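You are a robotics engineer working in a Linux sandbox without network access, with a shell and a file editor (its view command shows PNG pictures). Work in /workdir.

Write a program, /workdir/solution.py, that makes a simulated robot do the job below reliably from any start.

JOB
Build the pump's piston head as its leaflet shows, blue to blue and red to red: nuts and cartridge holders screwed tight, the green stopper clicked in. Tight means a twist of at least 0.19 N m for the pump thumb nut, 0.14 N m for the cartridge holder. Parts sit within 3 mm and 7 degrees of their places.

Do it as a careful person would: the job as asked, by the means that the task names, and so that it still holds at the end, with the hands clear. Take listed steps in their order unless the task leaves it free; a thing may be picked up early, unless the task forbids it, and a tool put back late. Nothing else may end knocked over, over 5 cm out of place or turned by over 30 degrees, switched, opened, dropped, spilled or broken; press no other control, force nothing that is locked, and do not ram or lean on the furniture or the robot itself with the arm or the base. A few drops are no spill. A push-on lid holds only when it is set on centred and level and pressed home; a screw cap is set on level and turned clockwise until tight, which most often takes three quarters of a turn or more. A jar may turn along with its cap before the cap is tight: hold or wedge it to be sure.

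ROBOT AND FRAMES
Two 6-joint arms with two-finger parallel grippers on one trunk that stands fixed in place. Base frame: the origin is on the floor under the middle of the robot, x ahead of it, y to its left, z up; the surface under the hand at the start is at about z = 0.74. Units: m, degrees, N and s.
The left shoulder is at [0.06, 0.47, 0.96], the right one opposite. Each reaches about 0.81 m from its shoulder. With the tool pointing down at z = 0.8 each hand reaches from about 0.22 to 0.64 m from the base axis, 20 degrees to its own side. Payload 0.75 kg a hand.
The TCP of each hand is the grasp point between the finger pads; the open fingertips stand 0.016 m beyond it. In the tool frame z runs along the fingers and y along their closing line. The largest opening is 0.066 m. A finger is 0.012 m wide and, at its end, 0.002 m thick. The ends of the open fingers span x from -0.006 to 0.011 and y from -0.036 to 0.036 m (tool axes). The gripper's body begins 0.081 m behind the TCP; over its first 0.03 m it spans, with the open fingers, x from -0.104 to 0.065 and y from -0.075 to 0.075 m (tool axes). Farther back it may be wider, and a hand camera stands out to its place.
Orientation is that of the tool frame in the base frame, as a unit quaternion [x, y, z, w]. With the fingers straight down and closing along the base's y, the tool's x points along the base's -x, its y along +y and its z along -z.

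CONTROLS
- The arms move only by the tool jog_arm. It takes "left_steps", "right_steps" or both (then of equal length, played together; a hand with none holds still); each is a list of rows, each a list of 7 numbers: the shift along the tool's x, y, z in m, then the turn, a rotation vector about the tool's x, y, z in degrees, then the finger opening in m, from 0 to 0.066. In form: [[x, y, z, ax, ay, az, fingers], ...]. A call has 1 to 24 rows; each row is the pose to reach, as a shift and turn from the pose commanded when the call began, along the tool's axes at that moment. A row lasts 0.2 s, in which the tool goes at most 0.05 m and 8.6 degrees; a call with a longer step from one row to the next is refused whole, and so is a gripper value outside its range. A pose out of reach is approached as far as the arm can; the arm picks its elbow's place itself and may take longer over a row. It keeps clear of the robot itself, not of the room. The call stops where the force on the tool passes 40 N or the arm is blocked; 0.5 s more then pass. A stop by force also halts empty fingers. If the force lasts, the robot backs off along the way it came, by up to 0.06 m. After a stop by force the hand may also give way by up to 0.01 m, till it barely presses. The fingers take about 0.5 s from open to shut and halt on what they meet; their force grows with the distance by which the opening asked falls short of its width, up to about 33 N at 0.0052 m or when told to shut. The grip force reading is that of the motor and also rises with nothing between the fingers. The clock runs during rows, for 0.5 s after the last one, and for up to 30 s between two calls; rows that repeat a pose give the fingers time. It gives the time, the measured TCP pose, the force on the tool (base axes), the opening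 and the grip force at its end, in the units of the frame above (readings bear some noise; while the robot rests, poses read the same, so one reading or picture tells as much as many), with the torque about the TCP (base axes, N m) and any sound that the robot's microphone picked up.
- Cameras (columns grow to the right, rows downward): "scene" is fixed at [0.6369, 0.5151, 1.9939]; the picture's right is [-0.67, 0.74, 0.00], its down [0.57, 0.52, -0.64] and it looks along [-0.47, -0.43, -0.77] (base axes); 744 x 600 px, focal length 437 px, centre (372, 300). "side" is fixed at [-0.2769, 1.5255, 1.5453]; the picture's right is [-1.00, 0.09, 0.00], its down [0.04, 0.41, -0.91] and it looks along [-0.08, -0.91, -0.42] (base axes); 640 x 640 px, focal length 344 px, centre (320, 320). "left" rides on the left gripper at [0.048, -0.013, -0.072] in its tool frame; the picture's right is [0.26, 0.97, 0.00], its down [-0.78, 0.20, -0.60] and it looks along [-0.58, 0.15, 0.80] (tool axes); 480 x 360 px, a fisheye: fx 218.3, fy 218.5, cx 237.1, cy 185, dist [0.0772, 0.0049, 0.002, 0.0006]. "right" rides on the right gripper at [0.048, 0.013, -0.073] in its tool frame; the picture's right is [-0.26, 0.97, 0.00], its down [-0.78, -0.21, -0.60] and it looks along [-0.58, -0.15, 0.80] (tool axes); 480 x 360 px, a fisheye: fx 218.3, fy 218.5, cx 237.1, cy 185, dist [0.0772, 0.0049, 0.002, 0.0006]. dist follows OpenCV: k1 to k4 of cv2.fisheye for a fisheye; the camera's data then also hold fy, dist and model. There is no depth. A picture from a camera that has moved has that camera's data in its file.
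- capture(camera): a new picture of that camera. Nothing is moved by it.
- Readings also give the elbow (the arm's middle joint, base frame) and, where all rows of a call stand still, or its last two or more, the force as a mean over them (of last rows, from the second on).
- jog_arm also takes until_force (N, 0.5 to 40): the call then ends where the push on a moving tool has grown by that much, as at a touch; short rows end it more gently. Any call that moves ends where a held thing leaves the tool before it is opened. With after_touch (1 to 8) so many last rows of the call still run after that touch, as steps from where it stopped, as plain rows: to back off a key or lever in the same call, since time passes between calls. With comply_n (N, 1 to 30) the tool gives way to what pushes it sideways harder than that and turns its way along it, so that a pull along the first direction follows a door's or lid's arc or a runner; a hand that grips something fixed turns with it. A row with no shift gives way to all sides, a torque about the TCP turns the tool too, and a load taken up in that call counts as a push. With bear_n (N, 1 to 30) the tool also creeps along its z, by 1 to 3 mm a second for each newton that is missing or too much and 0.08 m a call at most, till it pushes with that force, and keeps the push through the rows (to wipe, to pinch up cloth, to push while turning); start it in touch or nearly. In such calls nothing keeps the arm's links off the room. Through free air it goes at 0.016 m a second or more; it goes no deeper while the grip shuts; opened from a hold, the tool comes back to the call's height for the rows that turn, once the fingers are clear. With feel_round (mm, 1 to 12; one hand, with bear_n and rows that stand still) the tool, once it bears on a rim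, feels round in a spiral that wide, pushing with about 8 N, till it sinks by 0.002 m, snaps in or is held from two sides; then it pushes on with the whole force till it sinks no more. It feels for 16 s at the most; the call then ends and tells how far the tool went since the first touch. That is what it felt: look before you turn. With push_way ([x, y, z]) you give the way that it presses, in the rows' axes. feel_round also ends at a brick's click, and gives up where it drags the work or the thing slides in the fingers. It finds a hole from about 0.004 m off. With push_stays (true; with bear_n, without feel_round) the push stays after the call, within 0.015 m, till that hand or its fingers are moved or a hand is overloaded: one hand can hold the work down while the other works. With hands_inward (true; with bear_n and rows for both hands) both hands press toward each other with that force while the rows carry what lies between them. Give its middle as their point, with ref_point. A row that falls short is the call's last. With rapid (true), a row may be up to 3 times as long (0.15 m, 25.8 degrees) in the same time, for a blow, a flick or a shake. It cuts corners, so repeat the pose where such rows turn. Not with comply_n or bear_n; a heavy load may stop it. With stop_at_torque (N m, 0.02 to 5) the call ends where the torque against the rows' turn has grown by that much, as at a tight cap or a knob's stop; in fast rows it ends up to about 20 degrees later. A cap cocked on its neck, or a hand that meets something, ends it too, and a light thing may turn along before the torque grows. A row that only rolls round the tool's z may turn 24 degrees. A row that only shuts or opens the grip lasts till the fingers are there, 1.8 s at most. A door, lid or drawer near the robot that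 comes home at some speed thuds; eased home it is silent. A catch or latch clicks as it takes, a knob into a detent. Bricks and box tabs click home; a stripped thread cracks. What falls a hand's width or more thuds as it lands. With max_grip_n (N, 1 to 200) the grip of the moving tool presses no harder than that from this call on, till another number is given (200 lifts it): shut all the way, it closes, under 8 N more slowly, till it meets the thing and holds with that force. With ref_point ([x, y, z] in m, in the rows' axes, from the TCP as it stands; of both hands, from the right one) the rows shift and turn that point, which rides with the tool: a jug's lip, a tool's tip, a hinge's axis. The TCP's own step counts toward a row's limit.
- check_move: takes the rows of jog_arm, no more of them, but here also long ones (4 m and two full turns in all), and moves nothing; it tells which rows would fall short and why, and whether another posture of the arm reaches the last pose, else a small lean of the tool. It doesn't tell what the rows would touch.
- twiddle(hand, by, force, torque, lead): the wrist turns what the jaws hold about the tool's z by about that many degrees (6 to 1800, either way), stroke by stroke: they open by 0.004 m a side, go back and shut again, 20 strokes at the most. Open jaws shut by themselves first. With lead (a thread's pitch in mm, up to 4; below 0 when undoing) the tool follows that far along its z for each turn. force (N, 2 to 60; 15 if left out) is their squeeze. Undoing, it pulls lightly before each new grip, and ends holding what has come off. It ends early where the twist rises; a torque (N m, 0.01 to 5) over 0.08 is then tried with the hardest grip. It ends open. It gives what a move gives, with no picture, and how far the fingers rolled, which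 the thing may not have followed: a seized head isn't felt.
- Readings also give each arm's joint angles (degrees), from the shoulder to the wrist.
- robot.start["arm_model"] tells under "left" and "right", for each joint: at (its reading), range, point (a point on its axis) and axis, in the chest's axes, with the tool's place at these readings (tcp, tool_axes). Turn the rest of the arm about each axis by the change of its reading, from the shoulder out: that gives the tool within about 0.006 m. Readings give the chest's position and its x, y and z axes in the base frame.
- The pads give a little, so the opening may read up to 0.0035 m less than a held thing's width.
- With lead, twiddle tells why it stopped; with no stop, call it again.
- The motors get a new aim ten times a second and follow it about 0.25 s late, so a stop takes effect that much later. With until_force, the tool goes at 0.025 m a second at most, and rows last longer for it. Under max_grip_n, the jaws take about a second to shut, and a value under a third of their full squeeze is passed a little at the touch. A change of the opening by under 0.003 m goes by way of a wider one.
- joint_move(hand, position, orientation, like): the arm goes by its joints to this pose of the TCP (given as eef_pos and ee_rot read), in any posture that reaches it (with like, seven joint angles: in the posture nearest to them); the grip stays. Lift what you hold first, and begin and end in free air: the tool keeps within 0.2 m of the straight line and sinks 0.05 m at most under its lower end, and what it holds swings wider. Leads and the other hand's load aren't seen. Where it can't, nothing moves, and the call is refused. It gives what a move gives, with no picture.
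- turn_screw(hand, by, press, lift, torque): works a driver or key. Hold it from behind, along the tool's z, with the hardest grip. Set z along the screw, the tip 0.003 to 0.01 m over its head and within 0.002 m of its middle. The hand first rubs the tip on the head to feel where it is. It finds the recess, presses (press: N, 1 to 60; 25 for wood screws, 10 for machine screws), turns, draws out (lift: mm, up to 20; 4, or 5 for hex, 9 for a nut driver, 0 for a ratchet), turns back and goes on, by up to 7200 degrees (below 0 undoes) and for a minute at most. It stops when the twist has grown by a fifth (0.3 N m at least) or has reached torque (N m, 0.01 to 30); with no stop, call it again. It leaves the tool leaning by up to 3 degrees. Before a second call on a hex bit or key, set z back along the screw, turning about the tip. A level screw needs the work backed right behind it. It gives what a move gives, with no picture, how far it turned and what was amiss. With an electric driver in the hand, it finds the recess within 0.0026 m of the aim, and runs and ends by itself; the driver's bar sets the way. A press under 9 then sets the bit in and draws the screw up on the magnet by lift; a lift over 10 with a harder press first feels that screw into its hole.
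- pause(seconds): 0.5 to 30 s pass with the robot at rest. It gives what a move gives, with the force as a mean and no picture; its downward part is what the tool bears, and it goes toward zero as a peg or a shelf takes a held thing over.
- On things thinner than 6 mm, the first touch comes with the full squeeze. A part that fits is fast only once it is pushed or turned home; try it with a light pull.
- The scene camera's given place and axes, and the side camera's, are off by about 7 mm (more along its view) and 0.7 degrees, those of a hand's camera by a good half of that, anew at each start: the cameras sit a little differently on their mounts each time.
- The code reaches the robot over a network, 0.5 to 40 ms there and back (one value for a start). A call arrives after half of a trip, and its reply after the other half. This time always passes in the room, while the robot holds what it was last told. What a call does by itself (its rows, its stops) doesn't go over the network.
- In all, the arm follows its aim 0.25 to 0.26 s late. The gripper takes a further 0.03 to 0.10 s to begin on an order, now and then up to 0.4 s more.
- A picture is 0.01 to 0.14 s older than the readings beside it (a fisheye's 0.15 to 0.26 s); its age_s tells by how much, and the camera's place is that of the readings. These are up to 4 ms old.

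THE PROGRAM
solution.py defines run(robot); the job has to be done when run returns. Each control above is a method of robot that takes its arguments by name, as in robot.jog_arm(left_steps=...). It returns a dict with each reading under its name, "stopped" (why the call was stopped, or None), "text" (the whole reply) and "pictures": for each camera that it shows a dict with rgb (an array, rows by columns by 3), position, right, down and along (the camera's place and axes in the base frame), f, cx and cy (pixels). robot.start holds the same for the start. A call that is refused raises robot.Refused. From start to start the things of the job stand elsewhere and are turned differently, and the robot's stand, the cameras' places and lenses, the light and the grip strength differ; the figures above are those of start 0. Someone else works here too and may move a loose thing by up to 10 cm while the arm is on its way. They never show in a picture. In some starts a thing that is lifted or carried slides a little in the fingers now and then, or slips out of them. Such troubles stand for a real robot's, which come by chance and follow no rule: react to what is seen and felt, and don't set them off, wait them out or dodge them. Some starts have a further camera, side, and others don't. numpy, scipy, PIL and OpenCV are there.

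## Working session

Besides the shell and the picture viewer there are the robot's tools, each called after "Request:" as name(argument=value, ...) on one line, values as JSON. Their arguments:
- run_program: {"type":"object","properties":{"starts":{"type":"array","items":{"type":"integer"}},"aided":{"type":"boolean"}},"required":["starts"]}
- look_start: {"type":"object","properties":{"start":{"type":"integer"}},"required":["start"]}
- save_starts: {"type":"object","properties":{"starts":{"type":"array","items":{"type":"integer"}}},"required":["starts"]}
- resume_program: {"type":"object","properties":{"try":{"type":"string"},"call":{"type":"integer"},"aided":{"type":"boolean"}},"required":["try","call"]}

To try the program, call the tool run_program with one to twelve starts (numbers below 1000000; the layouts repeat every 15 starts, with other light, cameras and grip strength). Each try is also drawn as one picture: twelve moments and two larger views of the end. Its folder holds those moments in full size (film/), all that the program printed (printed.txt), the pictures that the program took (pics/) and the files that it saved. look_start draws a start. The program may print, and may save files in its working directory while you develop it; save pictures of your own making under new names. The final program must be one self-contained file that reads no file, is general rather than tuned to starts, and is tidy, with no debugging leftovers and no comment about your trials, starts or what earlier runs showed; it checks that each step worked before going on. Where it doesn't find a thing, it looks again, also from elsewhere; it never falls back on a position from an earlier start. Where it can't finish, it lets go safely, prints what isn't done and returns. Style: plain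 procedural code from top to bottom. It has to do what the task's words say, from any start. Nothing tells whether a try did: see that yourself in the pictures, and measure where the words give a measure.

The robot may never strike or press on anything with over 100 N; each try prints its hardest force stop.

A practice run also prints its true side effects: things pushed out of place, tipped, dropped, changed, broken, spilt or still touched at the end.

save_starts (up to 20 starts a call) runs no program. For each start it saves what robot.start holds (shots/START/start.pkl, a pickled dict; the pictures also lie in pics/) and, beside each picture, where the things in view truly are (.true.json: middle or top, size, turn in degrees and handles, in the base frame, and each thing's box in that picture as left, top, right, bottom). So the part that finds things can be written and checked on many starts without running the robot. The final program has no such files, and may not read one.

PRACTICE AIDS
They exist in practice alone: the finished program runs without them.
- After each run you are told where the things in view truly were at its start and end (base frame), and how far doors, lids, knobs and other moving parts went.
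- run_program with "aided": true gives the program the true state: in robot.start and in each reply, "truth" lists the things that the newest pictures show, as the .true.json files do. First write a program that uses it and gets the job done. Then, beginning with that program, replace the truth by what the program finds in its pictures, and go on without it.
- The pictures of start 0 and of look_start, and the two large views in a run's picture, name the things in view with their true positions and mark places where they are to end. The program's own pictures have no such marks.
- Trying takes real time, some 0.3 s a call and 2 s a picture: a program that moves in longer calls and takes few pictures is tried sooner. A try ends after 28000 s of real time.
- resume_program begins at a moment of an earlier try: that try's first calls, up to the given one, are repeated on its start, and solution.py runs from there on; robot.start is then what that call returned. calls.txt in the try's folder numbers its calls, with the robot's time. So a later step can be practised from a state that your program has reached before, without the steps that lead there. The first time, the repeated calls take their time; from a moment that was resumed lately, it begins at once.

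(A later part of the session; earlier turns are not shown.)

```bash
cd /workdir && cat src/40_edges.py && cat kin0.py base1.py
```

```text
# ---------------------------------------------------------------- fitting shapes to pictures

def project(view, points):
    """Pixels at which a fisheye view shows points."""
    local = within(view.C, points)
    radius = np.hypot(local[..., 0], local[..., 1]) + 1e-12
    angle = np.arctan2(radius, local[..., 2])
    bent = angle * np.polyval([*view.dist[::-1], 1], np.minimum(angle, 1.6) ** 2)
    return view.centre + view.focal * local[..., :2] * (bent / radius)[..., None]


def sight(view, pixels):
    """Directions in which a view looks at pixels."""
    flat = (np.asarray(pixels, float) - view.centre) / view.focal
    angles = np.linspace(0, 1.6, 400)
    angle = np.interp(length(flat), angles * np.polyval([*view.dist[::-1], 1], angles ** 2), angles)[..., None]
    return np.concatenate([unit(flat) * np.sin(angle), np.cos(angle)], -1) @ view.C[:3, :3].T


def sample(image, pixels):
    """Bilinear samples at a table of pixels; zero outside the picture."""
    pixels = np.asarray(pixels, np.float32)
    return cv2.remap(image, pixels[..., 0], pixels[..., 1], cv2.INTER_LINEAR)


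def hidden(eye, points, bodies, shrink=0.4 * MM):
    """Tells for each point whether a body stands between it and the eye."""
    covered = np.zeros(len(points), bool)
    for body in bodies:
        start = within(body.T, eye)
        ray = within(body.T, points) - start + 1e-12
        for box in body.shape.boxes:
            a, b = (box[:3] - box[3:] + shrink - start) / ray, (box[:3] + box[3:] - shrink - start) / ray
            covered |= np.maximum(np.minimum(a, b).max(1), 0) < np.minimum(np.maximum(a, b).min(1), 1)
        flat = ray[:, 0] ** 2 + ray[:, 1] ** 2
        for x, y, z0, z1, r0, r1 in body.shape.cones:
            offset = start[:2] - (x, y)
            middle = -(ray[:, :2] @ offset) / flat
            half = np.sqrt(np.maximum(middle ** 2 - (offset @ offset - (min(r0, r1) - shrink) ** 2) / flat, 0))
            a, b = (z0 + shrink - start[2]) / ray[:, 2], (z1 - shrink - start[2]) / ray[:, 2]
            covered |= (np.maximum(np.maximum(middle - half, np.minimum(a, b)), 0)
                        < np.minimum(np.minimum(middle + half, np.maximum(a, b)), 1))
    return covered


def contours(body, eye):
    """Points, directions and numbers of the edges that a body turns to the eye."""
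    local = within(body.T, eye)
    edges = body.shape.edges
    towards = local - edges[:, :3]
    edges = edges[~(((towards * edges[:, 6:9]).sum(1) > 0) & ((towards * edges[:, 9:12]).sum(1) > 0))]
    points, ways, numbers = [edges[:, :3]], [edges[:, 3:6]], [edges[:, 12]]
    for index, (x, y, z0, z1, r0, r1) in enumerate(body.shape.cones):
        ratio = (r0 + (r1 - r0) * (local[2] - z0) / (z1 - z0)) / length(local[:2] - (x, y))
        for side in (-1, 1) if abs(ratio) < 0.9 else ():
            angle = heading(local[:2] - (x, y)) + side * np.arccos(ratio)
            a, b = (np.array([x + r * np.cos(angle), y + r * np.sin(angle), z]) for r, z in ((r0, z0), (r1, z1)))
            n = max(2, int((z1 - z0) / MM))
            points.append(a + np.outer((np.arange(n) + 0.5) / n, b - a))
            ways.append(np.tile(unit(b - a), (n, 1)))
            numbers.append(np.full(n, 500 + 2 * index + (side > 0)))
    return carried(body.T, np.vstack(points)), np.vstack(ways) @ body.T[:3, :3].T, np.concatenate(numbers)


def visible_edges(view, bodies, blockers, spacing):
    """Edge points of the bodies that the view shows, about spacing pixels apart."""
    eye = view.C[:3, 3]
    found = [contours(body, eye) for body in bodies]
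    points, ways = np.vstack([f[0] for f in found]), np.vstack([f[1] for f in found])
    numbers = np.concatenate([f[2] + 1000 * i for i, f in enumerate(found)])
    pixels = project(view, points)
    run = np.cumsum(np.minimum(length(np.diff(pixels, axis=0, prepend=pixels[:1])), spacing)) // spacing
    keep = np.flatnonzero((np.diff(run, prepend=-1) > 0) & (sample(view.clear, pixels[None])[0] > 0.99))
    keep = keep[~hidden(eye, points[keep], bodies)]
    keep = keep[~hidden(eye, points[keep], blockers, -0.3 * MM)]
    return points[keep], ways[keep], numbers[keep]


def edge_responses(view, points, ways, reach):
    """How sharply the picture changes across each edge point, in half-pixel steps out to reach."""
    pixels = project(view, points)
    along = unit(project(view, points + 1e-4 * ways) - pixels)
    across = along[:, ::-1] * (1, -1)
    line = pixels[:, None] + np.arange(-2 * reach - 1, 2 * reach + 2)[:, None] / 2 * across[:, None]
    profile = sum(sample(view.image, line + shift * along[:, None]) for shift in (-1.2, 0, 1.2)) / 3
    response = length(profile[:, 2:] - profile[:, :-2]) / view.grain
    return pixels, across, response, sample(view.clear, line[:, 1:-1]) > 0.5


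def edge_peaks(response, clear, reach):
    """Offsets and merits of the strongest few edges along each line."""
    before, here, after = response[:, :-2], response[:, 1:-1], response[:, 2:]
    strength = np.where((here > before) & (here >= after) & clear[:, 1:-1], here, 0)
    offset = (np.arange(here.shape[1]) + 1 + 0.5 * (after - before) / np.maximum(2 * here - before - after, 1e-6)) / 2
    best = np.argsort(-strength, axis=1)[:, :2 + reach // 3]
    strength = np.take_along_axis(strength, best, 1)
    merit = strength ** 2 / (strength ** 2 + 4) * (strength > 1) * (strength / (strength[:, :1] + 1e-6)) ** 0.35
    return np.clip(np.take_along_axis(offset, best, 1) - reach, -reach, reach), merit


def register(sets, centre, mean, covariance, reach):
    """The small rigid step about centre that lays edge points onto the edges in their pictures.

    sets holds (view, points, directions). Several guesses drawn from the prior are refined together
    and the best one is kept. Gives the step, its covariance and each point's merit.
    """
    slopes, offsets, merits = [], [], []
    for view, points, ways in sets:
        pixels, across, response, clear = edge_responses(view, points, ways, reach)
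        slope = np.stack([((project(view, points + 1e-5 * e) - pixels) * across).sum(1) / 1e-5 for e in np.eye(3)], 1)
        slopes.append(np.c_[slope, np.cross(points - centre, slope)])
        offset, merit = edge_peaks(response, clear, reach)
        offsets.append(offset)
        merits.append(merit)
    root = np.linalg.cholesky(covariance)
    slope, merit = np.vstack(slopes), np.vstack(merits).astype(np.float32)
    offset = (np.vstack(offsets) - (slope @ mean)[:, None]).astype(np.float32)
    slope = slope @ root
    outer = (slope[:, :, None] * slope[:, None, :]).reshape(-1, 36)
    # Neighbouring points share their errors, so many points count for less than their number.
    trust = 1 / (0.25 + len(slope) / 250)
    guesses = np.linalg.solve(root, -mean)[None]
    widths = [1.5, 1.0, 0.7, 0.7]
    if reach > 4:
        guesses = np.vstack([guesses, np.random.default_rng(0).normal(size=(10 * reach, 6))])
        widths = [reach / 5 + 1, reach / 6 + 1, reach / 10 + 1, 1.5] + widths
    rows = np.arange(len(slope))
    for width in widths:
        miss = offset - (guesses @ slope.T).astype(np.float32)[:, :, None]
        fits = merit * np.exp(np.float32(-0.5 / width ** 2) * miss ** 2)
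        weight, aim = fits.max(2), offset[rows, fits.argmax(2)]
        order = np.argsort(0.5 * (guesses ** 2).sum(1) - trust * weight.sum(1))[:max(4, len(guesses) // 2)]
        weight, aim = weight[order], aim[order]
        normal = trust * (weight @ outer).reshape(-1, 6, 6) + np.eye(6)
        guesses = np.linalg.solve(normal, trust * ((weight * aim) @ slope)[:, :, None])[:, :, 0]
    return mean + root @ guesses[0], root @ np.linalg.inv(normal[0]) @ root.T, weight[0]


def fit_camera(view, landmarks, blockers, covariance, reaches=(8, 3)):
    """Corrects view.C so that the landmarks fit the picture. Sets view.spread and view.match."""
    prior = view.C
    view.spread, view.match, view.support = covariance, 0.0, 0.0
    for reach in reaches:
        points, ways, _ = visible_edges(view, landmarks, blockers, 3 if reach < 5 else 6)
        if len(points) < 15:
            return
        step, view.spread, merit = register([(view, points, ways)], view.C[:3, 3], step_between(prior, view.C),
                                            covariance, reach)
        view.C = moved(view.C, -step)
        view.match, view.support = merit.mean(), merit.sum()


def fit_body(views, form, prior, covariance, blockers, reaches=(8, 3)):
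    """Where a shape stands, from views that are located. Gives its pose, spread and match."""
    body = SimpleNamespace(shape=form, T=prior, spread=covariance, match=0.0, support=0.0)
    for reach in reaches:
        sets = [(view, *visible_edges(view, [body], blockers, 1.5 if reach < 5 else 2.5)[:2]) for view in views]
        sets = [each for each in sets if len(each[1]) > 5]
        if not sets:
            break
        step, body.spread, merit = register(sets, body.T[:3, 3], step_between(body.T, prior), covariance, reach)
        body.T, body.match, body.support = moved(body.T, step), merit.mean(), merit.sum()
    return body


def develop(picture, camera):
    """A view: the smoothed picture with its lens, its grain and the camera's pose."""
    rgb = picture["rgb"].astype(np.float32)
    view = SimpleNamespace(C=camera, focal=np.array([picture["f"], picture["fy"]]), dist=np.array(picture["dist"]),
                           centre=np.array([picture["cx"], picture["cy"]]), image=cv2.GaussianBlur(rgb, (0, 0), 0.6))
    rows, columns = np.indices(rgb.shape[:2])
    inside = length((np.dstack([columns, rows]) - view.centre) / view.focal) < 1.13
    inside[:2], inside[-2:], inside[:, :2], inside[:, -2:] = False, False, False, False
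    view.clear = inside.astype(np.float32)
    view.grain = 1.0 + 0.7 * np.median(length(np.diff(view.image[40:-40:3, 60:-60], axis=1)))
    return view

import numpy as np, pickle, time
from scipy.spatial.transform import Rotation as Rot
D=np.pi/180
def rx(a): c,s=np.cos(a),np.sin(a); return np.array([[1,0,0],[0,c,-s],[0,s,c]])
def ry(a): c,s=np.cos(a),np.sin(a); return np.array([[c,0,s],[0,1,0],[-s,0,c]])
def rz(a): c,s=np.cos(a),np.sin(a); return np.array([[c,-s,0],[s,c,0],[0,0,1]])
def pose(p=(0,0,0),R=np.eye(3)):
    T=np.eye(4); T[:3,:3]=R; T[:3,3]=p; return T
def tool(az, lean, roll=0): return rz(az*D)@ry(np.pi-lean*D)@rz(roll*D)
SH={'left':np.array([.06,.47,.96]),'right':np.array([.06,-.47,.96])}
SG={'left':np.array([-1,1,1,-1,1,-1]),'right':np.ones(6)}
UX,UZ,L2,L3=.05955,.3,.3,.1997
L1=np.hypot(UX,UZ); BEND=np.arctan2(UX,UZ)
def fk(h,q,jac=False):
    R1=rz(q[0]); R2=R1@ry(q[1]); e=SH[h]+R2@[UX,0,UZ]; R3=R2@ry(q[2]-np.pi/2); w=e+R3[:,0]*L2
    R4=R3@rx(q[3]); R5=R4@ry(q[4]); R6=R5@rx(q[5]); p=w+R6[:,0]*L3
    T=pose(p,R6@ry(np.pi/2))
    if not jac: return T
    ax=np.array([[0,0,1],R1[:,1],R1[:,1],R3[:,0],R4[:,1],R5[:,0]]); pt=np.array([SH[h],SH[h],e,w,w,w])
    return T,np.vstack([np.cross(ax,p-pt).T,ax.T]),ax,pt
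def ik(h,T):
    w=T[:3,3]-T[:3,2]*L3-SH[h]; d=np.linalg.norm(w); q0=np.arctan2(w[1],w[0])
    el=np.arccos(np.clip((d*d-L1*L1-L2*L2)/(2*L1*L2),-1,1))
    q1=np.arctan2(np.hypot(w[0],w[1]),w[2])-np.arctan2(L2*np.sin(el),L1+L2*np.cos(el))-BEND; q2=el+BEND
    M=(rz(q0)@ry(q1+q2-np.pi/2)).T@T[:3,:3]@ry(-np.pi/2)
    return np.array([q0,q1,q2,np.arctan2(M[1,0],-M[2,0]),np.arccos(M[0,0]),np.arctan2(M[0,1],M[0,2])])
def readT(r,h): return pose(r[h+'_eef_pos'],Rot.from_quat(r[h+'_ee_rot']).as_matrix())
def diff(A,B): return np.r_[A[:3,3]-B[:3,3],Rot.from_matrix(A[:3,:3]@B[:3,:3].T).as_rotvec()]
def readq(r,h):
    q0=np.delete(r[h+'_joint angles'],2)*SG[h]*D; T,J,_,_=fk(h,q0,True)
    W=np.r_[[1/4e-5]*3,[1/6e-4]*3]
    return q0+np.linalg.lstsq(np.vstack([J*W[:,None],np.eye(6)/5e-4]),np.r_[diff(readT(r,h),T)*W,np.zeros(6)],rcond=None)[0]
import numpy as np, pickle, time
from scipy.spatial.transform import Rotation as Rot
D=np.pi/180
def rx(a): c,s=np.cos(a),np.sin(a); return np.array([[1,0,0],[0,c,-s],[0,s,c]])
def ry(a): c,s=np.cos(a),np.sin(a); return np.array([[c,0,s],[0,1,0],[-s,0,c]])
def rz(a): c,s=np.cos(a),np.sin(a); return np.array([[c,-s,0],[s,c,0],[0,0,1]])
def pose(p=(0,0,0),R=np.eye(3)):
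    T=np.eye(4); T[:3,:3]=R; T[:3,3]=p; return T
def tool(az, lean, roll=0): return rz(az*D)@ry(np.pi-lean*D)@rz(roll*D)
SH={'left':np.array([.06,.47,.96]),'right':np.array([.06,-.47,.96])}
SG={'left':np.array([-1,1,1,-1,1,-1]),'right':np.ones(6)}
UX,UZ,L2,L3=.05955,.3,.3,.1997
L1=np.hypot(UX,UZ); BEND=np.arctan2(UX,UZ)
def fk(h,q,jac=False):
    R1=rz(q[0]); R2=R1@ry(q[1]); e=SH[h]+R2@[UX,0,UZ]; R3=R2@ry(q[2]-np.pi/2); w=e+R3[:,0]*L2
    R4=R3@rx(q[3]); R5=R4@ry(q[4]); R6=R5@rx(q[5]); p=w+R6[:,0]*L3
    T=pose(p,R6@ry(np.pi/2))
    if not jac: return T
    ax=np.array([[0,0,1],R1[:,1],R1[:,1],R3[:,0],R4[:,1],R5[:,0]]); pt=np.array([SH[h],SH[h],e,w,w,w])
    return T,np.vstack([np.cross(ax,p-pt).T,ax.T]),ax,pt
def ik(h,T):
    w=T[:3,3]-T[:3,2]*L3-SH[h]; d=np.linalg.norm(w); q0=np.arctan2(w[1],w[0])
    el=np.arccos(np.clip((d*d-L1*L1-L2*L2)/(2*L1*L2),-1,1))
    q1=np.arctan2(np.hypot(w[0],w[1]),w[2])-np.arctan2(L2*np.sin(el),L1+L2*np.cos(el))-BEND; q2=el+BEND
    M=(rz(q0)@ry(q1+q2-np.pi/2)).T@T[:3,:3]@ry(-np.pi/2)
    return np.array([q0,q1,q2,np.arctan2(M[1,0],-M[2,0]),np.arccos(M[0,0]),np.arctan2(M[0,1],M[0,2])])
def readT(r,h): return pose(r[h+'_eef_pos'],Rot.from_quat(r[h+'_ee_rot']).as_matrix())
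def diff(A,B): return np.r_[A[:3,3]-B[:3,3],Rot.from_matrix(A[:3,:3]@B[:3,:3].T).as_rotvec()]
def readq(r,h):
    q0=np.delete(r[h+'_joint angles'],2)*SG[h]*D; T,J,_,_=fk(h,q0,True)
    W=np.r_[[1/4e-5]*3,[1/6e-4]*3]
    return q0+np.linalg.lstsq(np.vstack([J*W[:,None],np.eye(6)/5e-4]),np.r_[diff(readT(r,h),T)*W,np.zeros(6)],rcond=None)[0]
def run(robot):
    log=[]; cmd={}; t0=time.time()
    def call(name,**k):
        r=getattr(robot,name)(**k); log.append((name,k,r,dict(cmd))); return r
    def jm(h,T):
        cmd[h]=T
        return call('joint_move',hand=h,position=T[:3,3].tolist(),orientation=Rot.from_matrix(T[:3,:3]).as_quat().tolist())
    def jog(paths):
        k={}
        for h,Ts in paths.items():
            rel=[np.linalg.inv(cmd[h])@T for T in Ts]
            k[h+'_steps']=[[*M[:3,3].tolist(),*Rot.from_matrix(M[:3,:3]).as_rotvec(degrees=True).tolist(),.066] for M in rel]; cmd[h]=Ts[-1]
        return call('jog_arm',**k)
    def goq(qs):
        a={h:ik(h,cmd[h]) for h in qs}
        n=int(max(np.abs(qs[h]-a[h]).sum() for h in qs)/(8*D))+1
        for i0 in range(0,n,24):
            jog({h:[fk(h,a[h]+(qs[h]-a[h])*(i+1)/n) for i in range(i0,min(n,i0+24))] for h in qs})
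    def cap(c): return call('capture',camera=c)
    pis=np.mean([t['centre'] for t in robot.start['truth'] if t['name']=='pump piston'],0)
    B=np.array([pis[0]+.07,pis[1]-.275,0])
    def reach(h,p,daz=0,lo=10):
        az=np.arctan2(p[1]-SH[h][1],p[0]-SH[h][0])/D+daz
        for lean in range(lo,80,2):
            T=pose(p,tool(az,lean))
            if np.linalg.norm(p-T[:3,2]*L3-SH[h])<.585: break
        return T
    T0={'left':reach('left',B+[-.06,.10,.94]),'right':reach('right',B+[-.06,-.10,.94])}
    for h in T0: jm(h,T0[h])
    q0={h:ik(h,T0[h]) for h in T0}
```

```bash
cd /workdir && cat m3.py && cat dims.json && cat mont.py && cat m4.py
```

```text
# scene measurement
import pickle,json,glob,sys,time
for f in ('10_maths','20_shapes','40_edges'): exec(open(f'src/{f}.py').read())
from mont import mont
from scipy.spatial import cKDTree
np.set_printoptions(precision=2,suppress=True,linewidth=170)
def mount(h):
    s=SIDE[h]; A=np.array([[.256*s,.9666,0],[-.7754,.2053*s,-.5972],[-.5772,.153*s,.8021]]).T
    return pose([.0483,-.0122*s,-.0729],Rotation.from_matrix(A).as_matrix())
FE=np.array([[(6.65,.08,15.76),(-1.41,0,15.58)],[(-1.41,0,15.58),(-22.96,5.94,-44.49)],[(7.98,1.83,16.96),(15.18,16.98,-18.49)],[(2.11,1.89,-2.36),(-15.93,6.86,-52.57)],[(2.11,1.89,-2.36),(10.35,6.14,-43.96)]])
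FH=[np.array([(7,0,16),(-2,0,16),(8.5,2.5,16),(-2,2.5,16),(18.5,5.5,-38),(18.5,26,-38),(-25,6,-48),(-25,26,-40)]),np.array([(x,y,z) for y in (6,26.5) for x,z in ((18,-37),(25.5,-45),(27,-51),(24,-57),(19,-82),(-20,-82),(-26,-50))])]
def fmask(v,M,w):
    C=v.C; v.C=M; m=np.zeros(v.clear.shape,'u1')
    for s in (-1,1):
        for H in FH:
            P=(H*MM+(0,w/2,0))*(1,s,1); P=np.vstack([(P[:,None]*t+P*(1-t)).reshape(-1,3) for t in(.25,.5)])
            cv2.fillConvexPoly(m,cv2.convexHull(project(v,P).round().astype('i4')),1)
    v.C=C; v.clear=v.clear*(1-cv2.dilate(m,np.ones((5,5),'u1')))
def campose(p): return pose(p['position'],Rotation.from_matrix(np.array([p['right'],p['down'],p['along']]).T).as_matrix())
def fitmount(h,pics):
    M=mount(h); body=SimpleNamespace(T=np.eye(4),shape=shape(lines=[(e+(0,33,0))*(1,s,1) for e in FE for s in(-1,1)])); vs=[develop(p,M) for p in pics]
    for reach in (28,8,3,3):
        for v in vs: v.C=M
        step,_,me=register([(v,*visible_edges(v,[body],[],5)[:2]) for v in vs],M[:3,3],step_between(mount(h),M),spread(3,.3),reach); M=moved(M,-step)
    return M
P=dict(tx0=-210,tx1=110,ty=350,tz=4,pz=12,bz=48,bx=24.5,by=78,sy=63.5,sr=3,sz=127,br=9,dx=-41,dy=25,dr=8,px=55,py=95,
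 r1x=-65,r1y=275,r1a=15,r1b=40,r1z=16,r2x=-65,r2y=-195,r2a=13,r2b=36,r2z=12,r2h=23,r2r=6.5,r3x=-65,r3y=-280,r3a=10,r3z=15,r3r=4.5,lx0=-206,lx1=-190,ly=60,
 hx=25,hy=78,hz=30,hs=63.5,hsr=4,hr=5,kx=25,ky=78,kz=36,ks=63.5,ksr=4,kr=4.5,kb=9.5,kbi=6.5,kbz=42,kd=-18,kdr=4,kfz=18,kfr=7,cz=25,cr=8,rr=4,rz=66)
try: P.update(json.load(open('dims.json')))
except: pass
def tray(p):
    p=SimpleNamespace(**p)
    lab=[(p.lx0,-p.ly,.3),(p.lx0,p.ly,.3),(p.lx1,p.ly,.3),(p.lx1,-p.ly,.3)]
    return shape(boxes=[(-p.bx,p.bx,-p.by,p.by,p.pz-3,p.bz),(p.r1x-p.r1a,p.r1x+p.r1a,p.r1y-p.r1b,p.r1y+p.r1b,0,p.r1z),(p.r2x-p.r2a,p.r2x+p.r2a,p.r2y-p.r2b,p.r2y+p.r2b,0,p.r2z),(p.r3x-p.r3a,p.r3x+p.r3a,p.r3y-p.r3a,p.r3y+p.r3a,0,p.r3z)],
      outline=[(-p.px,p.px,-p.py,p.py,0,p.pz)],lathes=[(0,s*p.sy,[(p.sr,p.bz),(p.sr,p.sz-3),(1,p.sz)]) for s in(-1,1)],
      rings=[((0,s*25,p.bz),p.br,2) for s in(-1,1)]+[((p.dx,s*p.dy,p.pz),p.dr,2) for s in(-1,1)]+[((p.r2x,p.r2y+s*p.r2h,p.r2z),p.r2r,2) for s in(-1,1)]+[((p.r3x,p.r3y,p.r3z),p.r3r,2)],
      lines=[(lab[i],lab[i-1]) for i in (0,2,3)])
def rim(p):
    s=shape(outline=[(p['tx0'],p['tx1'],-p['ty'],p['ty'],-6,p['tz'])]); s.boxes[:,2]=-.004; s.boxes[:,5]=.002; return s
def housing(p):
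    p=SimpleNamespace(**p)
    return shape(boxes=[(-p.hx,p.hx,-p.hy,p.hy,0,p.hz)],rings=[((0,s*y,p.hz),r,2) for s in(-1,1) for y,r in((25,p.hr),(p.hs,p.hsr))])
def head(p):
    p=SimpleNamespace(**p)
    return shape(boxes=[(-p.kx,p.kx,-p.ky,p.ky,0,p.kz)],lathes=[(0,s*25,[(p.kb,p.kz),(p.kb,p.kbz)]) for s in(-1,1)],rings=[((0,0,p.kz),p.kr,2)]+[r for s in(-1,1) for r in (((0,s*p.ks,p.kz),p.ksr,2),((0,s*25,p.kbz),p.kbi,2),((0,s*25,p.kbz),p.kb,2),((p.kd,s*25,p.kz),p.kdr,2),((-p.kx,s*25,p.kfz),p.kfr,0))])
def piston(p):
    p=SimpleNamespace(**p)
    return shape(lathes=[(0,0,[(p.cr,0),(p.cr,p.cz),(p.rr,p.cz),(p.rr,p.rz),(2,68)])],rings=[((0,0,p.cz),p.cr,2)])
def groupsof(k): return [rim] if k[0]=='t' else [housing] if k[0]=='h' else [head] if k[0]=='k' else [piston] if k in('cz','cr','rr','rz') else [tray]
S={f:f(P) for f in (tray,rim,housing,head,piston)}
def scene(s):
    tr=json.load(open(f'shots/{s}/pics/000_scene.true.json'))['things']; g=lambda n:[t for t in tr if t['name']==n]
    c=np.mean([t['centre'] for t in g('pump piston')],0); B=np.array([c[0]+.065,c[1]-.275,.746])
    bs=[(tray,pose(B)),(rim,pose(B))]+[(piston,pose([*t['centre'][:2],.746])) for t in g('pump piston')]
    for n,f in (('wash housing',housing),('pump head',head)):
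        t=g(n)[0]
        if t['yaw']==-90: bs.append((f,pose([*t['centre'][:2],.746])))
    return [SimpleNamespace(f=f,T=T,shape=S[f]) for f,T in bs]
def draw(v,bodies,blk=(),z=2):
    im=cv2.resize(v.image.astype('u1')[...,::-1].copy(),None,fx=z,fy=z,interpolation=cv2.INTER_CUBIC); m=cv2.resize(v.clear,None,fx=z,fy=z); im[(m>0)&(m<1)]=(255,128,0)
    for q in project(v,visible_edges(v,bodies,blk,2)[0]): im[int(round((q[1]+.5)*z-.5)),int(round((q[0]+.5)*z-.5))]=(0,0,255)
    return im[::-1,::-1].copy()
if __name__=='__main__':
    try: CS=pickle.load(open('cams.pkl','rb'))
    except: CS={}
    views=[]
    for run,s in [('002',0),('005',0)]+[('003',s) for s in (0,2,3,5,9,13)]:
        for h in HANDS:
            fs=sorted(glob.glob(f'runs/{run}_start{s}/pics/*_{h}.png'))[1:]
            if run=='005': fs=fs[5:]
            pics=[dict(json.load(open(f[:-3]+'json')),rgb=cv2.imread(f)[...,::-1]) for f in fs]
            M=fitmount(h,pics[-3:]); CS[(run,s,h)]=M
            for i,(f,p) in enumerate(zip(fs,pics)):
                v=develop(p,campose(p)@inverse(mount(h))@M); fmask(v,M,.066); v.sc=scene(s); v.C0=v.C; v.f=f
                if f in CS: v.C=CS[f]
                fit_camera(v,v.sc,[],spread(10,2),(8,3) if f in CS else (24,8,3))
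                if v.match>.4 and v.support>80:
                    CS[f]=v.C
                    if not(run=='003' and h=='right' and 1<i<15): views.append(v)
                else: print('bad',f,v.match,v.support)
    keys=[k for k in P if k not in ('r1y','dy','sz','rz')]
    for it in range(3):
        S.update({f:f(P) for f in S}); Sd={k:groupsof(k)[0]({**P,k:P[k]+.2}) for k in keys}
        H=np.eye(len(keys))*.1; g=np.zeros(len(keys)); res=[]
        for v in views:
            for b in v.sc: b.shape=S[b.f]
            fit_camera(v,v.sc,[],spread(5,1),(3,)); CS[v.f]=v.C
            X,U,N=visible_edges(v,v.sc,[],3); R=int(sys.argv[1]) if it==0 else 3
            px,ac,resp,cl=edge_responses(v,X,U,R); off,me=edge_peaks(resp,cl,R); w=me*np.exp(-.5*(off/(R/2.5))**2); o=off[np.arange(len(X)),w.argmax(1)]; w=w.max(1)
            sl=np.stack([((project(v,X+1e-5*e)-px)*ac).sum(1)/1e-5 for e in np.eye(3)],1); Jc=np.c_[sl,np.cross(X-v.C[:3,3],sl)]
            Jd=np.zeros((len(X),len(keys)))
            for bi,b in enumerate(v.sc):
                sel=N//1000==bi
                if not sel.any(): continue
                for j,k in enumerate(keys):
                    if groupsof(k)[0] is not b.f: continue
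                    X2,U2,N2=contours(SimpleNamespace(T=b.T,shape=Sd[k]),v.C[:3,3])
                    dd,ii=cKDTree(np.c_[X2,N2],balanced_tree=False).query(np.c_[X[sel],N[sel]%1000]); d=X2[ii]-X[sel]; um=unit(U2[ii]+U[sel]); d-=um*(d*um).sum(1)[:,None]
                    Jd[sel,j]=(d*sl[sel]).sum(1)/.2*(length(d)<.0005)
            A=Jc.T@(w[:,None]*Jc)+np.eye(6); Bm=Jc.T@(w[:,None]*Jd)
            H+=Jd.T@(w[:,None]*Jd)-Bm.T@np.linalg.solve(A,Bm); g+=Jd.T@(w*o)-Bm.T@np.linalg.solve(A,Jc.T@(w*o)); res.append(np.abs(o[w>.3]))
        d=np.linalg.solve(H,g)
        for k,x in zip(keys,d): P[k]+=x*1.2
        print(it,len(views),np.median(np.concatenate(res)),np.mean([v.match for v in views]))
    print({k:round(float(x),1) for k,x in P.items()}); json.dump(P,open('dims.json','w')); pickle.dump(CS,open('cams.pkl','wb'))
    mont([draw(v,v.sc) for v in [views[i] for i in (4,6,10,20,40,-1)]],2)
{"tx0": -209.96666660748355, "tx1": 108.66598588613398, "ty": 349.5303764110146, "tz": 2.4453850882585733, "pz": 14.98213572110985, "bz": 49.37022876014013, "bx": 25.18022600141699, "by": 77.90048097896863, "sy": 62.85262818243476, "sr": 2.857114464446193, "sz": 127, "br": 7.821562904753898, "dx": -41.09863572313598, "dy": 25, "dr": 7.819129729100792, "px": 51.30857809997176, "py": 91.76024825689471, "r1x": -64.91858140259177, "r1y": 275, "r1a": 15.703326780252356, "r1b": 40.616523869620316, "r1z": 17.467385136998985, "r2x": -64.84019888651267, "r2y": -204.79414025001142, "r2a": 13.607519202799741, "r2b": 38.4942773193333, "r2z": 11.175925047691928, "r2h": 24.935207862071866, "r2r": 6.227538132967759, "r3x": -64.77400440308419, "r3y": -289.7203687193576, "r3a": 10.386032499239878, "r3z": 9.076095261988321, "r3r": 3.0581765251964184, "lx0": -206.0, "lx1": -189.00430421688088, "ly": 60.13456659786376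, "hx": 25.208913479764394, "hy": 77.99040062384995, "hz": 29.70353157792221, "hs": 63.052796239692945, "hsr": 3.092760521726467, "hr": 4.100760633566946, "kx": 25.209026268131893, "ky": 77.85481441775828, "kz": 33.48747362817615, "ks": 62.83014069199865, "ksr": 2.9378436648040323, "kr": 2.919088513373653, "kb": 5.736346229508124, "kbi": 5.786899226486059, "kbz": 40.95622876833375, "kd": -18.492884091333526, "kdr": 3.8978104870734356, "kfz": 17.593425746137, "kfr": 6.332236073928724, "cz": 25.546277386673857, "cr": 7.8558967356614335, "rr": 3.954053824241315, "rz": 66}import sys,cv2,numpy as np,glob,os
def mont(ims,cols,out='v/a.png'):
    h=max(i.shape[0] for i in ims); w=max(i.shape[1] for i in ims)
    ims=[cv2.copyMakeBorder(i,0,h-i.shape[0],0,w-i.shape[1],cv2.BORDER_CONSTANT) for i in ims]
    while len(ims)%cols: ims.append(np.zeros_like(ims[0]))
    cv2.imwrite(out,np.vstack([np.hstack(ims[i:i+cols]) for i in range(0,len(ims),cols)]))
if __name__=='__main__':
    run,out,scale,cols=sys.argv[1],sys.argv[2],float(sys.argv[3]),int(sys.argv[4])
    run=glob.glob(f'runs/{run}*')[0]
    ims=[]
    fs=[]
    allf=sorted(glob.glob(f'{run}/pics/*.png'),key=lambda f:int(os.path.basename(f).split('_')[0]))
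    for n in sys.argv[5:]:
        a,b=(n.split('-')+[n])[:2]
        fs+=[f for f in allf if int(a)<=int(os.path.basename(f).split('_')[0])<=int(b)]
    for f in fs:
        a=cv2.imread(f)
        if a.shape[0]==360: a=a[::-1,::-1]
        else: a=cv2.resize(a,(480,360),interpolation=cv2.INTER_AREA)
        a=cv2.resize(a,None,fx=scale,fy=scale,interpolation=cv2.INTER_CUBIC)
        cv2.putText(a,os.path.basename(f)[:-4],(5,18),0,.55,(0,255,255),1); ims.append(a)
    mont(ims,cols,f'v/{out}.png')
exec(open('m3.py').read().split("if __name__")[0])
from kin0 import fk,ik,readT,readq,D
CS=pickle.load(open('cams.pkl','rb'))
for s in (0,2,3,5,9,13):
    st,log=pickle.load(open(f'runs/003_start{s}/log.pkl','rb'))
    for h in HANDS:
        fs=sorted(glob.glob(f'runs/003_start{s}/pics/*_{h}.png'))[1:]; M=CS[('003',s,h)]; i=0; rows=[]
        for n,k,r,c in log:
            if n!='capture': last=r; continue
            if k['camera']!=h: continue
            f=fs[i]; i+=1
            if f not in CS: continue
            q=readq(last,h); T,J,ax,pt=fk(h,q,True); Tr=campose(r['pictures'][h])@inverse(mount(h)); Tt=CS[f]@inverse(M)
            e=step_between(readT(last,h),Tt); rows.append((q,e,J,ik(h,c[h])))
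            if s==0 or (s==5 and h=='right'): print(h[0],(q/D).round(1),(q-ik(h,c[h]))[:3]/D,'|',(np.linalg.solve(J,e)/D).round(2),(e[:3]*1e3).round(1),(e[3:]/D).round(1), (step_between(readT(last,h),Tr)[3:]/D).round(2) if s==0 else '')
        E=np.array([np.linalg.solve(J,e)/D for q,e,J,_ in rows[-10:]]); print('==',s,h,E.mean(0),E.std(0))
```

```bash
cd /workdir && ls runs/002_start0/pics | head -40; python3 mont.py 002 a 1 3 4-9; cat shots/0/pics/000_scene.true.json | head -c 3000
```

```text
000_left.json
000_left.png
000_right.json
000_right.png
000_scene.json
000_scene.png
000_side.json
000_side.png
003_left.json
003_left.png
005_right.json
005_right.png
007_right.json
007_right.png
009_right.json
009_right.png
012_right.json
012_right.png
014_left.json
014_left.png
016_left.json
016_left.png
019_left.json
019_left.png
021_left.json
021_left.png
023_right.json
023_right.png
024_left.json
024_left.png
025_scene.json
025_scene.png
028_right.json
028_right.png
031_left.json
031_left.png
033_right.json
033_right.png
035_right.json
035_right.png
{"time_s": 0.0, "things": [{"name": "pump piston", "centre": [0.44, 0.3, 0.78], "size": [0.016, 0.016, 0.068], "yaw": -90.0, "tilt": 0, "foot_top_z": [0.746, 0.814], "box": [356, 507, 363, 517]}, {"name": "guide bush", "centre": [0.261, 0.045, 0.746], "size": [0.024, 0.024, 0.012], "yaw": -16.0, "tilt": 0, "foot_top_z": [0.74, 0.752], "box": [333, 404, 341, 412]}, {"name": "wash seal", "centre": [0.455, 0.216, 0.75], "size": [0.02, 0.02, 0.009], "yaw": 18.0, "tilt": 0, "foot_top_z": [0.746, 0.755], "box": [329, 493, 336, 501]}, {"name": "piston seal", "centre": [0.394, 0.378, 0.744], "size": [0.02, 0.02, 0.009], "yaw": -123.0, "tilt": 0, "foot_top_z": [0.74, 0.749], "box": [390, 518, 398, 527]}, {"name": "pump piston", "centre":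 [0.44, 0.25, 0.78], "size": [0.016, 0.016, 0.068], "yaw": -90.0, "tilt": 0, "foot_top_z": [0.746, 0.814], "box": [342, 493, 349, 503]}, {"name": "guide bush", "centre": [0.265, -0.129, 0.746], "size": [0.024, 0.024, 0.012], "yaw": -71.0, "tilt": 0, "foot_top_z": [0.74, 0.752], "box": [293, 372, 301, 380]}, {"name": "wash seal", "centre": [0.488, 0.273, 0.75], "size": [0.02, 0.02, 0.009], "yaw": -80.0, "tilt": 0, "foot_top_z": [0.746, 0.755], "box": [335, 518, 343, 527]}, {"name": "piston seal", "centre": [0.311, 0.186, 0.75], "size": [0.02, 0.02, 0.009], "yaw": 64.0, "tilt": 0, "foot_top_z": [0.746, 0.755], "box": [357, 445, 364, 453]}, {"name": "wash housing", "centre": [0.54, 0.225, 0.761], "size": [0.156, 0.05, 0.03], "yaw": -90.0, "tilt": 0, "foot_top_z": [0.746, 0.776], "box": [283, 495, 340, 557]}, {"name": "pump head", "centre": [0.54, -0.225, 0.767], "size": [0.156, 0.05, 0.042], "yaw": -90.0, "tilt": 0, "foot_top_z": [0.746, 0.788], "box": [183, 392, 230, 440]}, {"name": "inlet check cartridge", "centre": [0.342, -0.278, 0.762], "size": [0.012, 0.012, 0.032], "yaw": -88.0, "tilt": 0, "foot_top_z": [0.746, 0.778]}, {"name": "outlet check cartridge", "centre": [0.335, -0.313, 0.762], "size": [0.012, 0.012, 0.032], "yaw": 106.0, "tilt": 0, "foot_top_z": [0.746, 0.778]}, {"name": "pump thumb nut", "centre": [0.398, 0.227, 0.754], "size": [0.026, 0.026, 0.017], "yaw": -95.0, "tilt": 0, "foot_top_z": [0.746, 0.763], "box": [345, 477, 355, 488]}, {"name": "cartridge holder", "centre": [0.41, -0.06, 0.765], "size": [0.026, 0.026, 0.038], "yaw": 156.0, "tilt": 0, "foot_top_z": [0.746, 0.784], "box": [271, 412, 282, 425]}, {"name": "pump thumb nut", "centre": [0.405, -0.296, 0.754], "size": [0.026, 0.026, 0.017], "yaw": 26.0, "tilt": 0, "foot_top_z": [0.746, 0.763], "box":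 [224, 368, 233, 377]}, {"name": "cartridge holder", "centre": [0.325, -0.232, 0.765], "size": [0.026, 0.026, 0.038], "yaw": -51.0, "tilt": 0, "foot_top_z": [0.746, 0.784], "box": [256, 360, 266, 373]}]}
```

View /workdir/v/a.png

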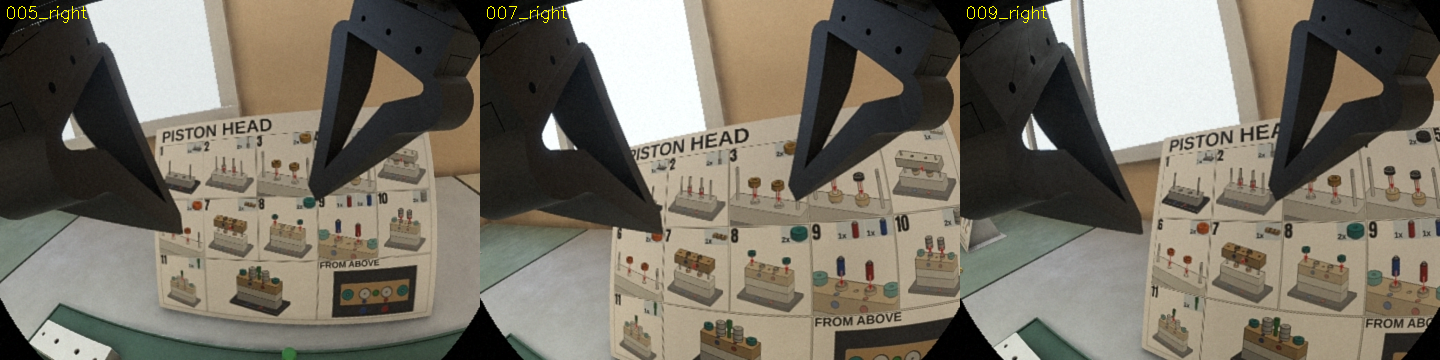

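```bash
cd /workdir && python3 mont.py 002 a 1.25 3 12-24 28-33
```

```text
(no output)
```

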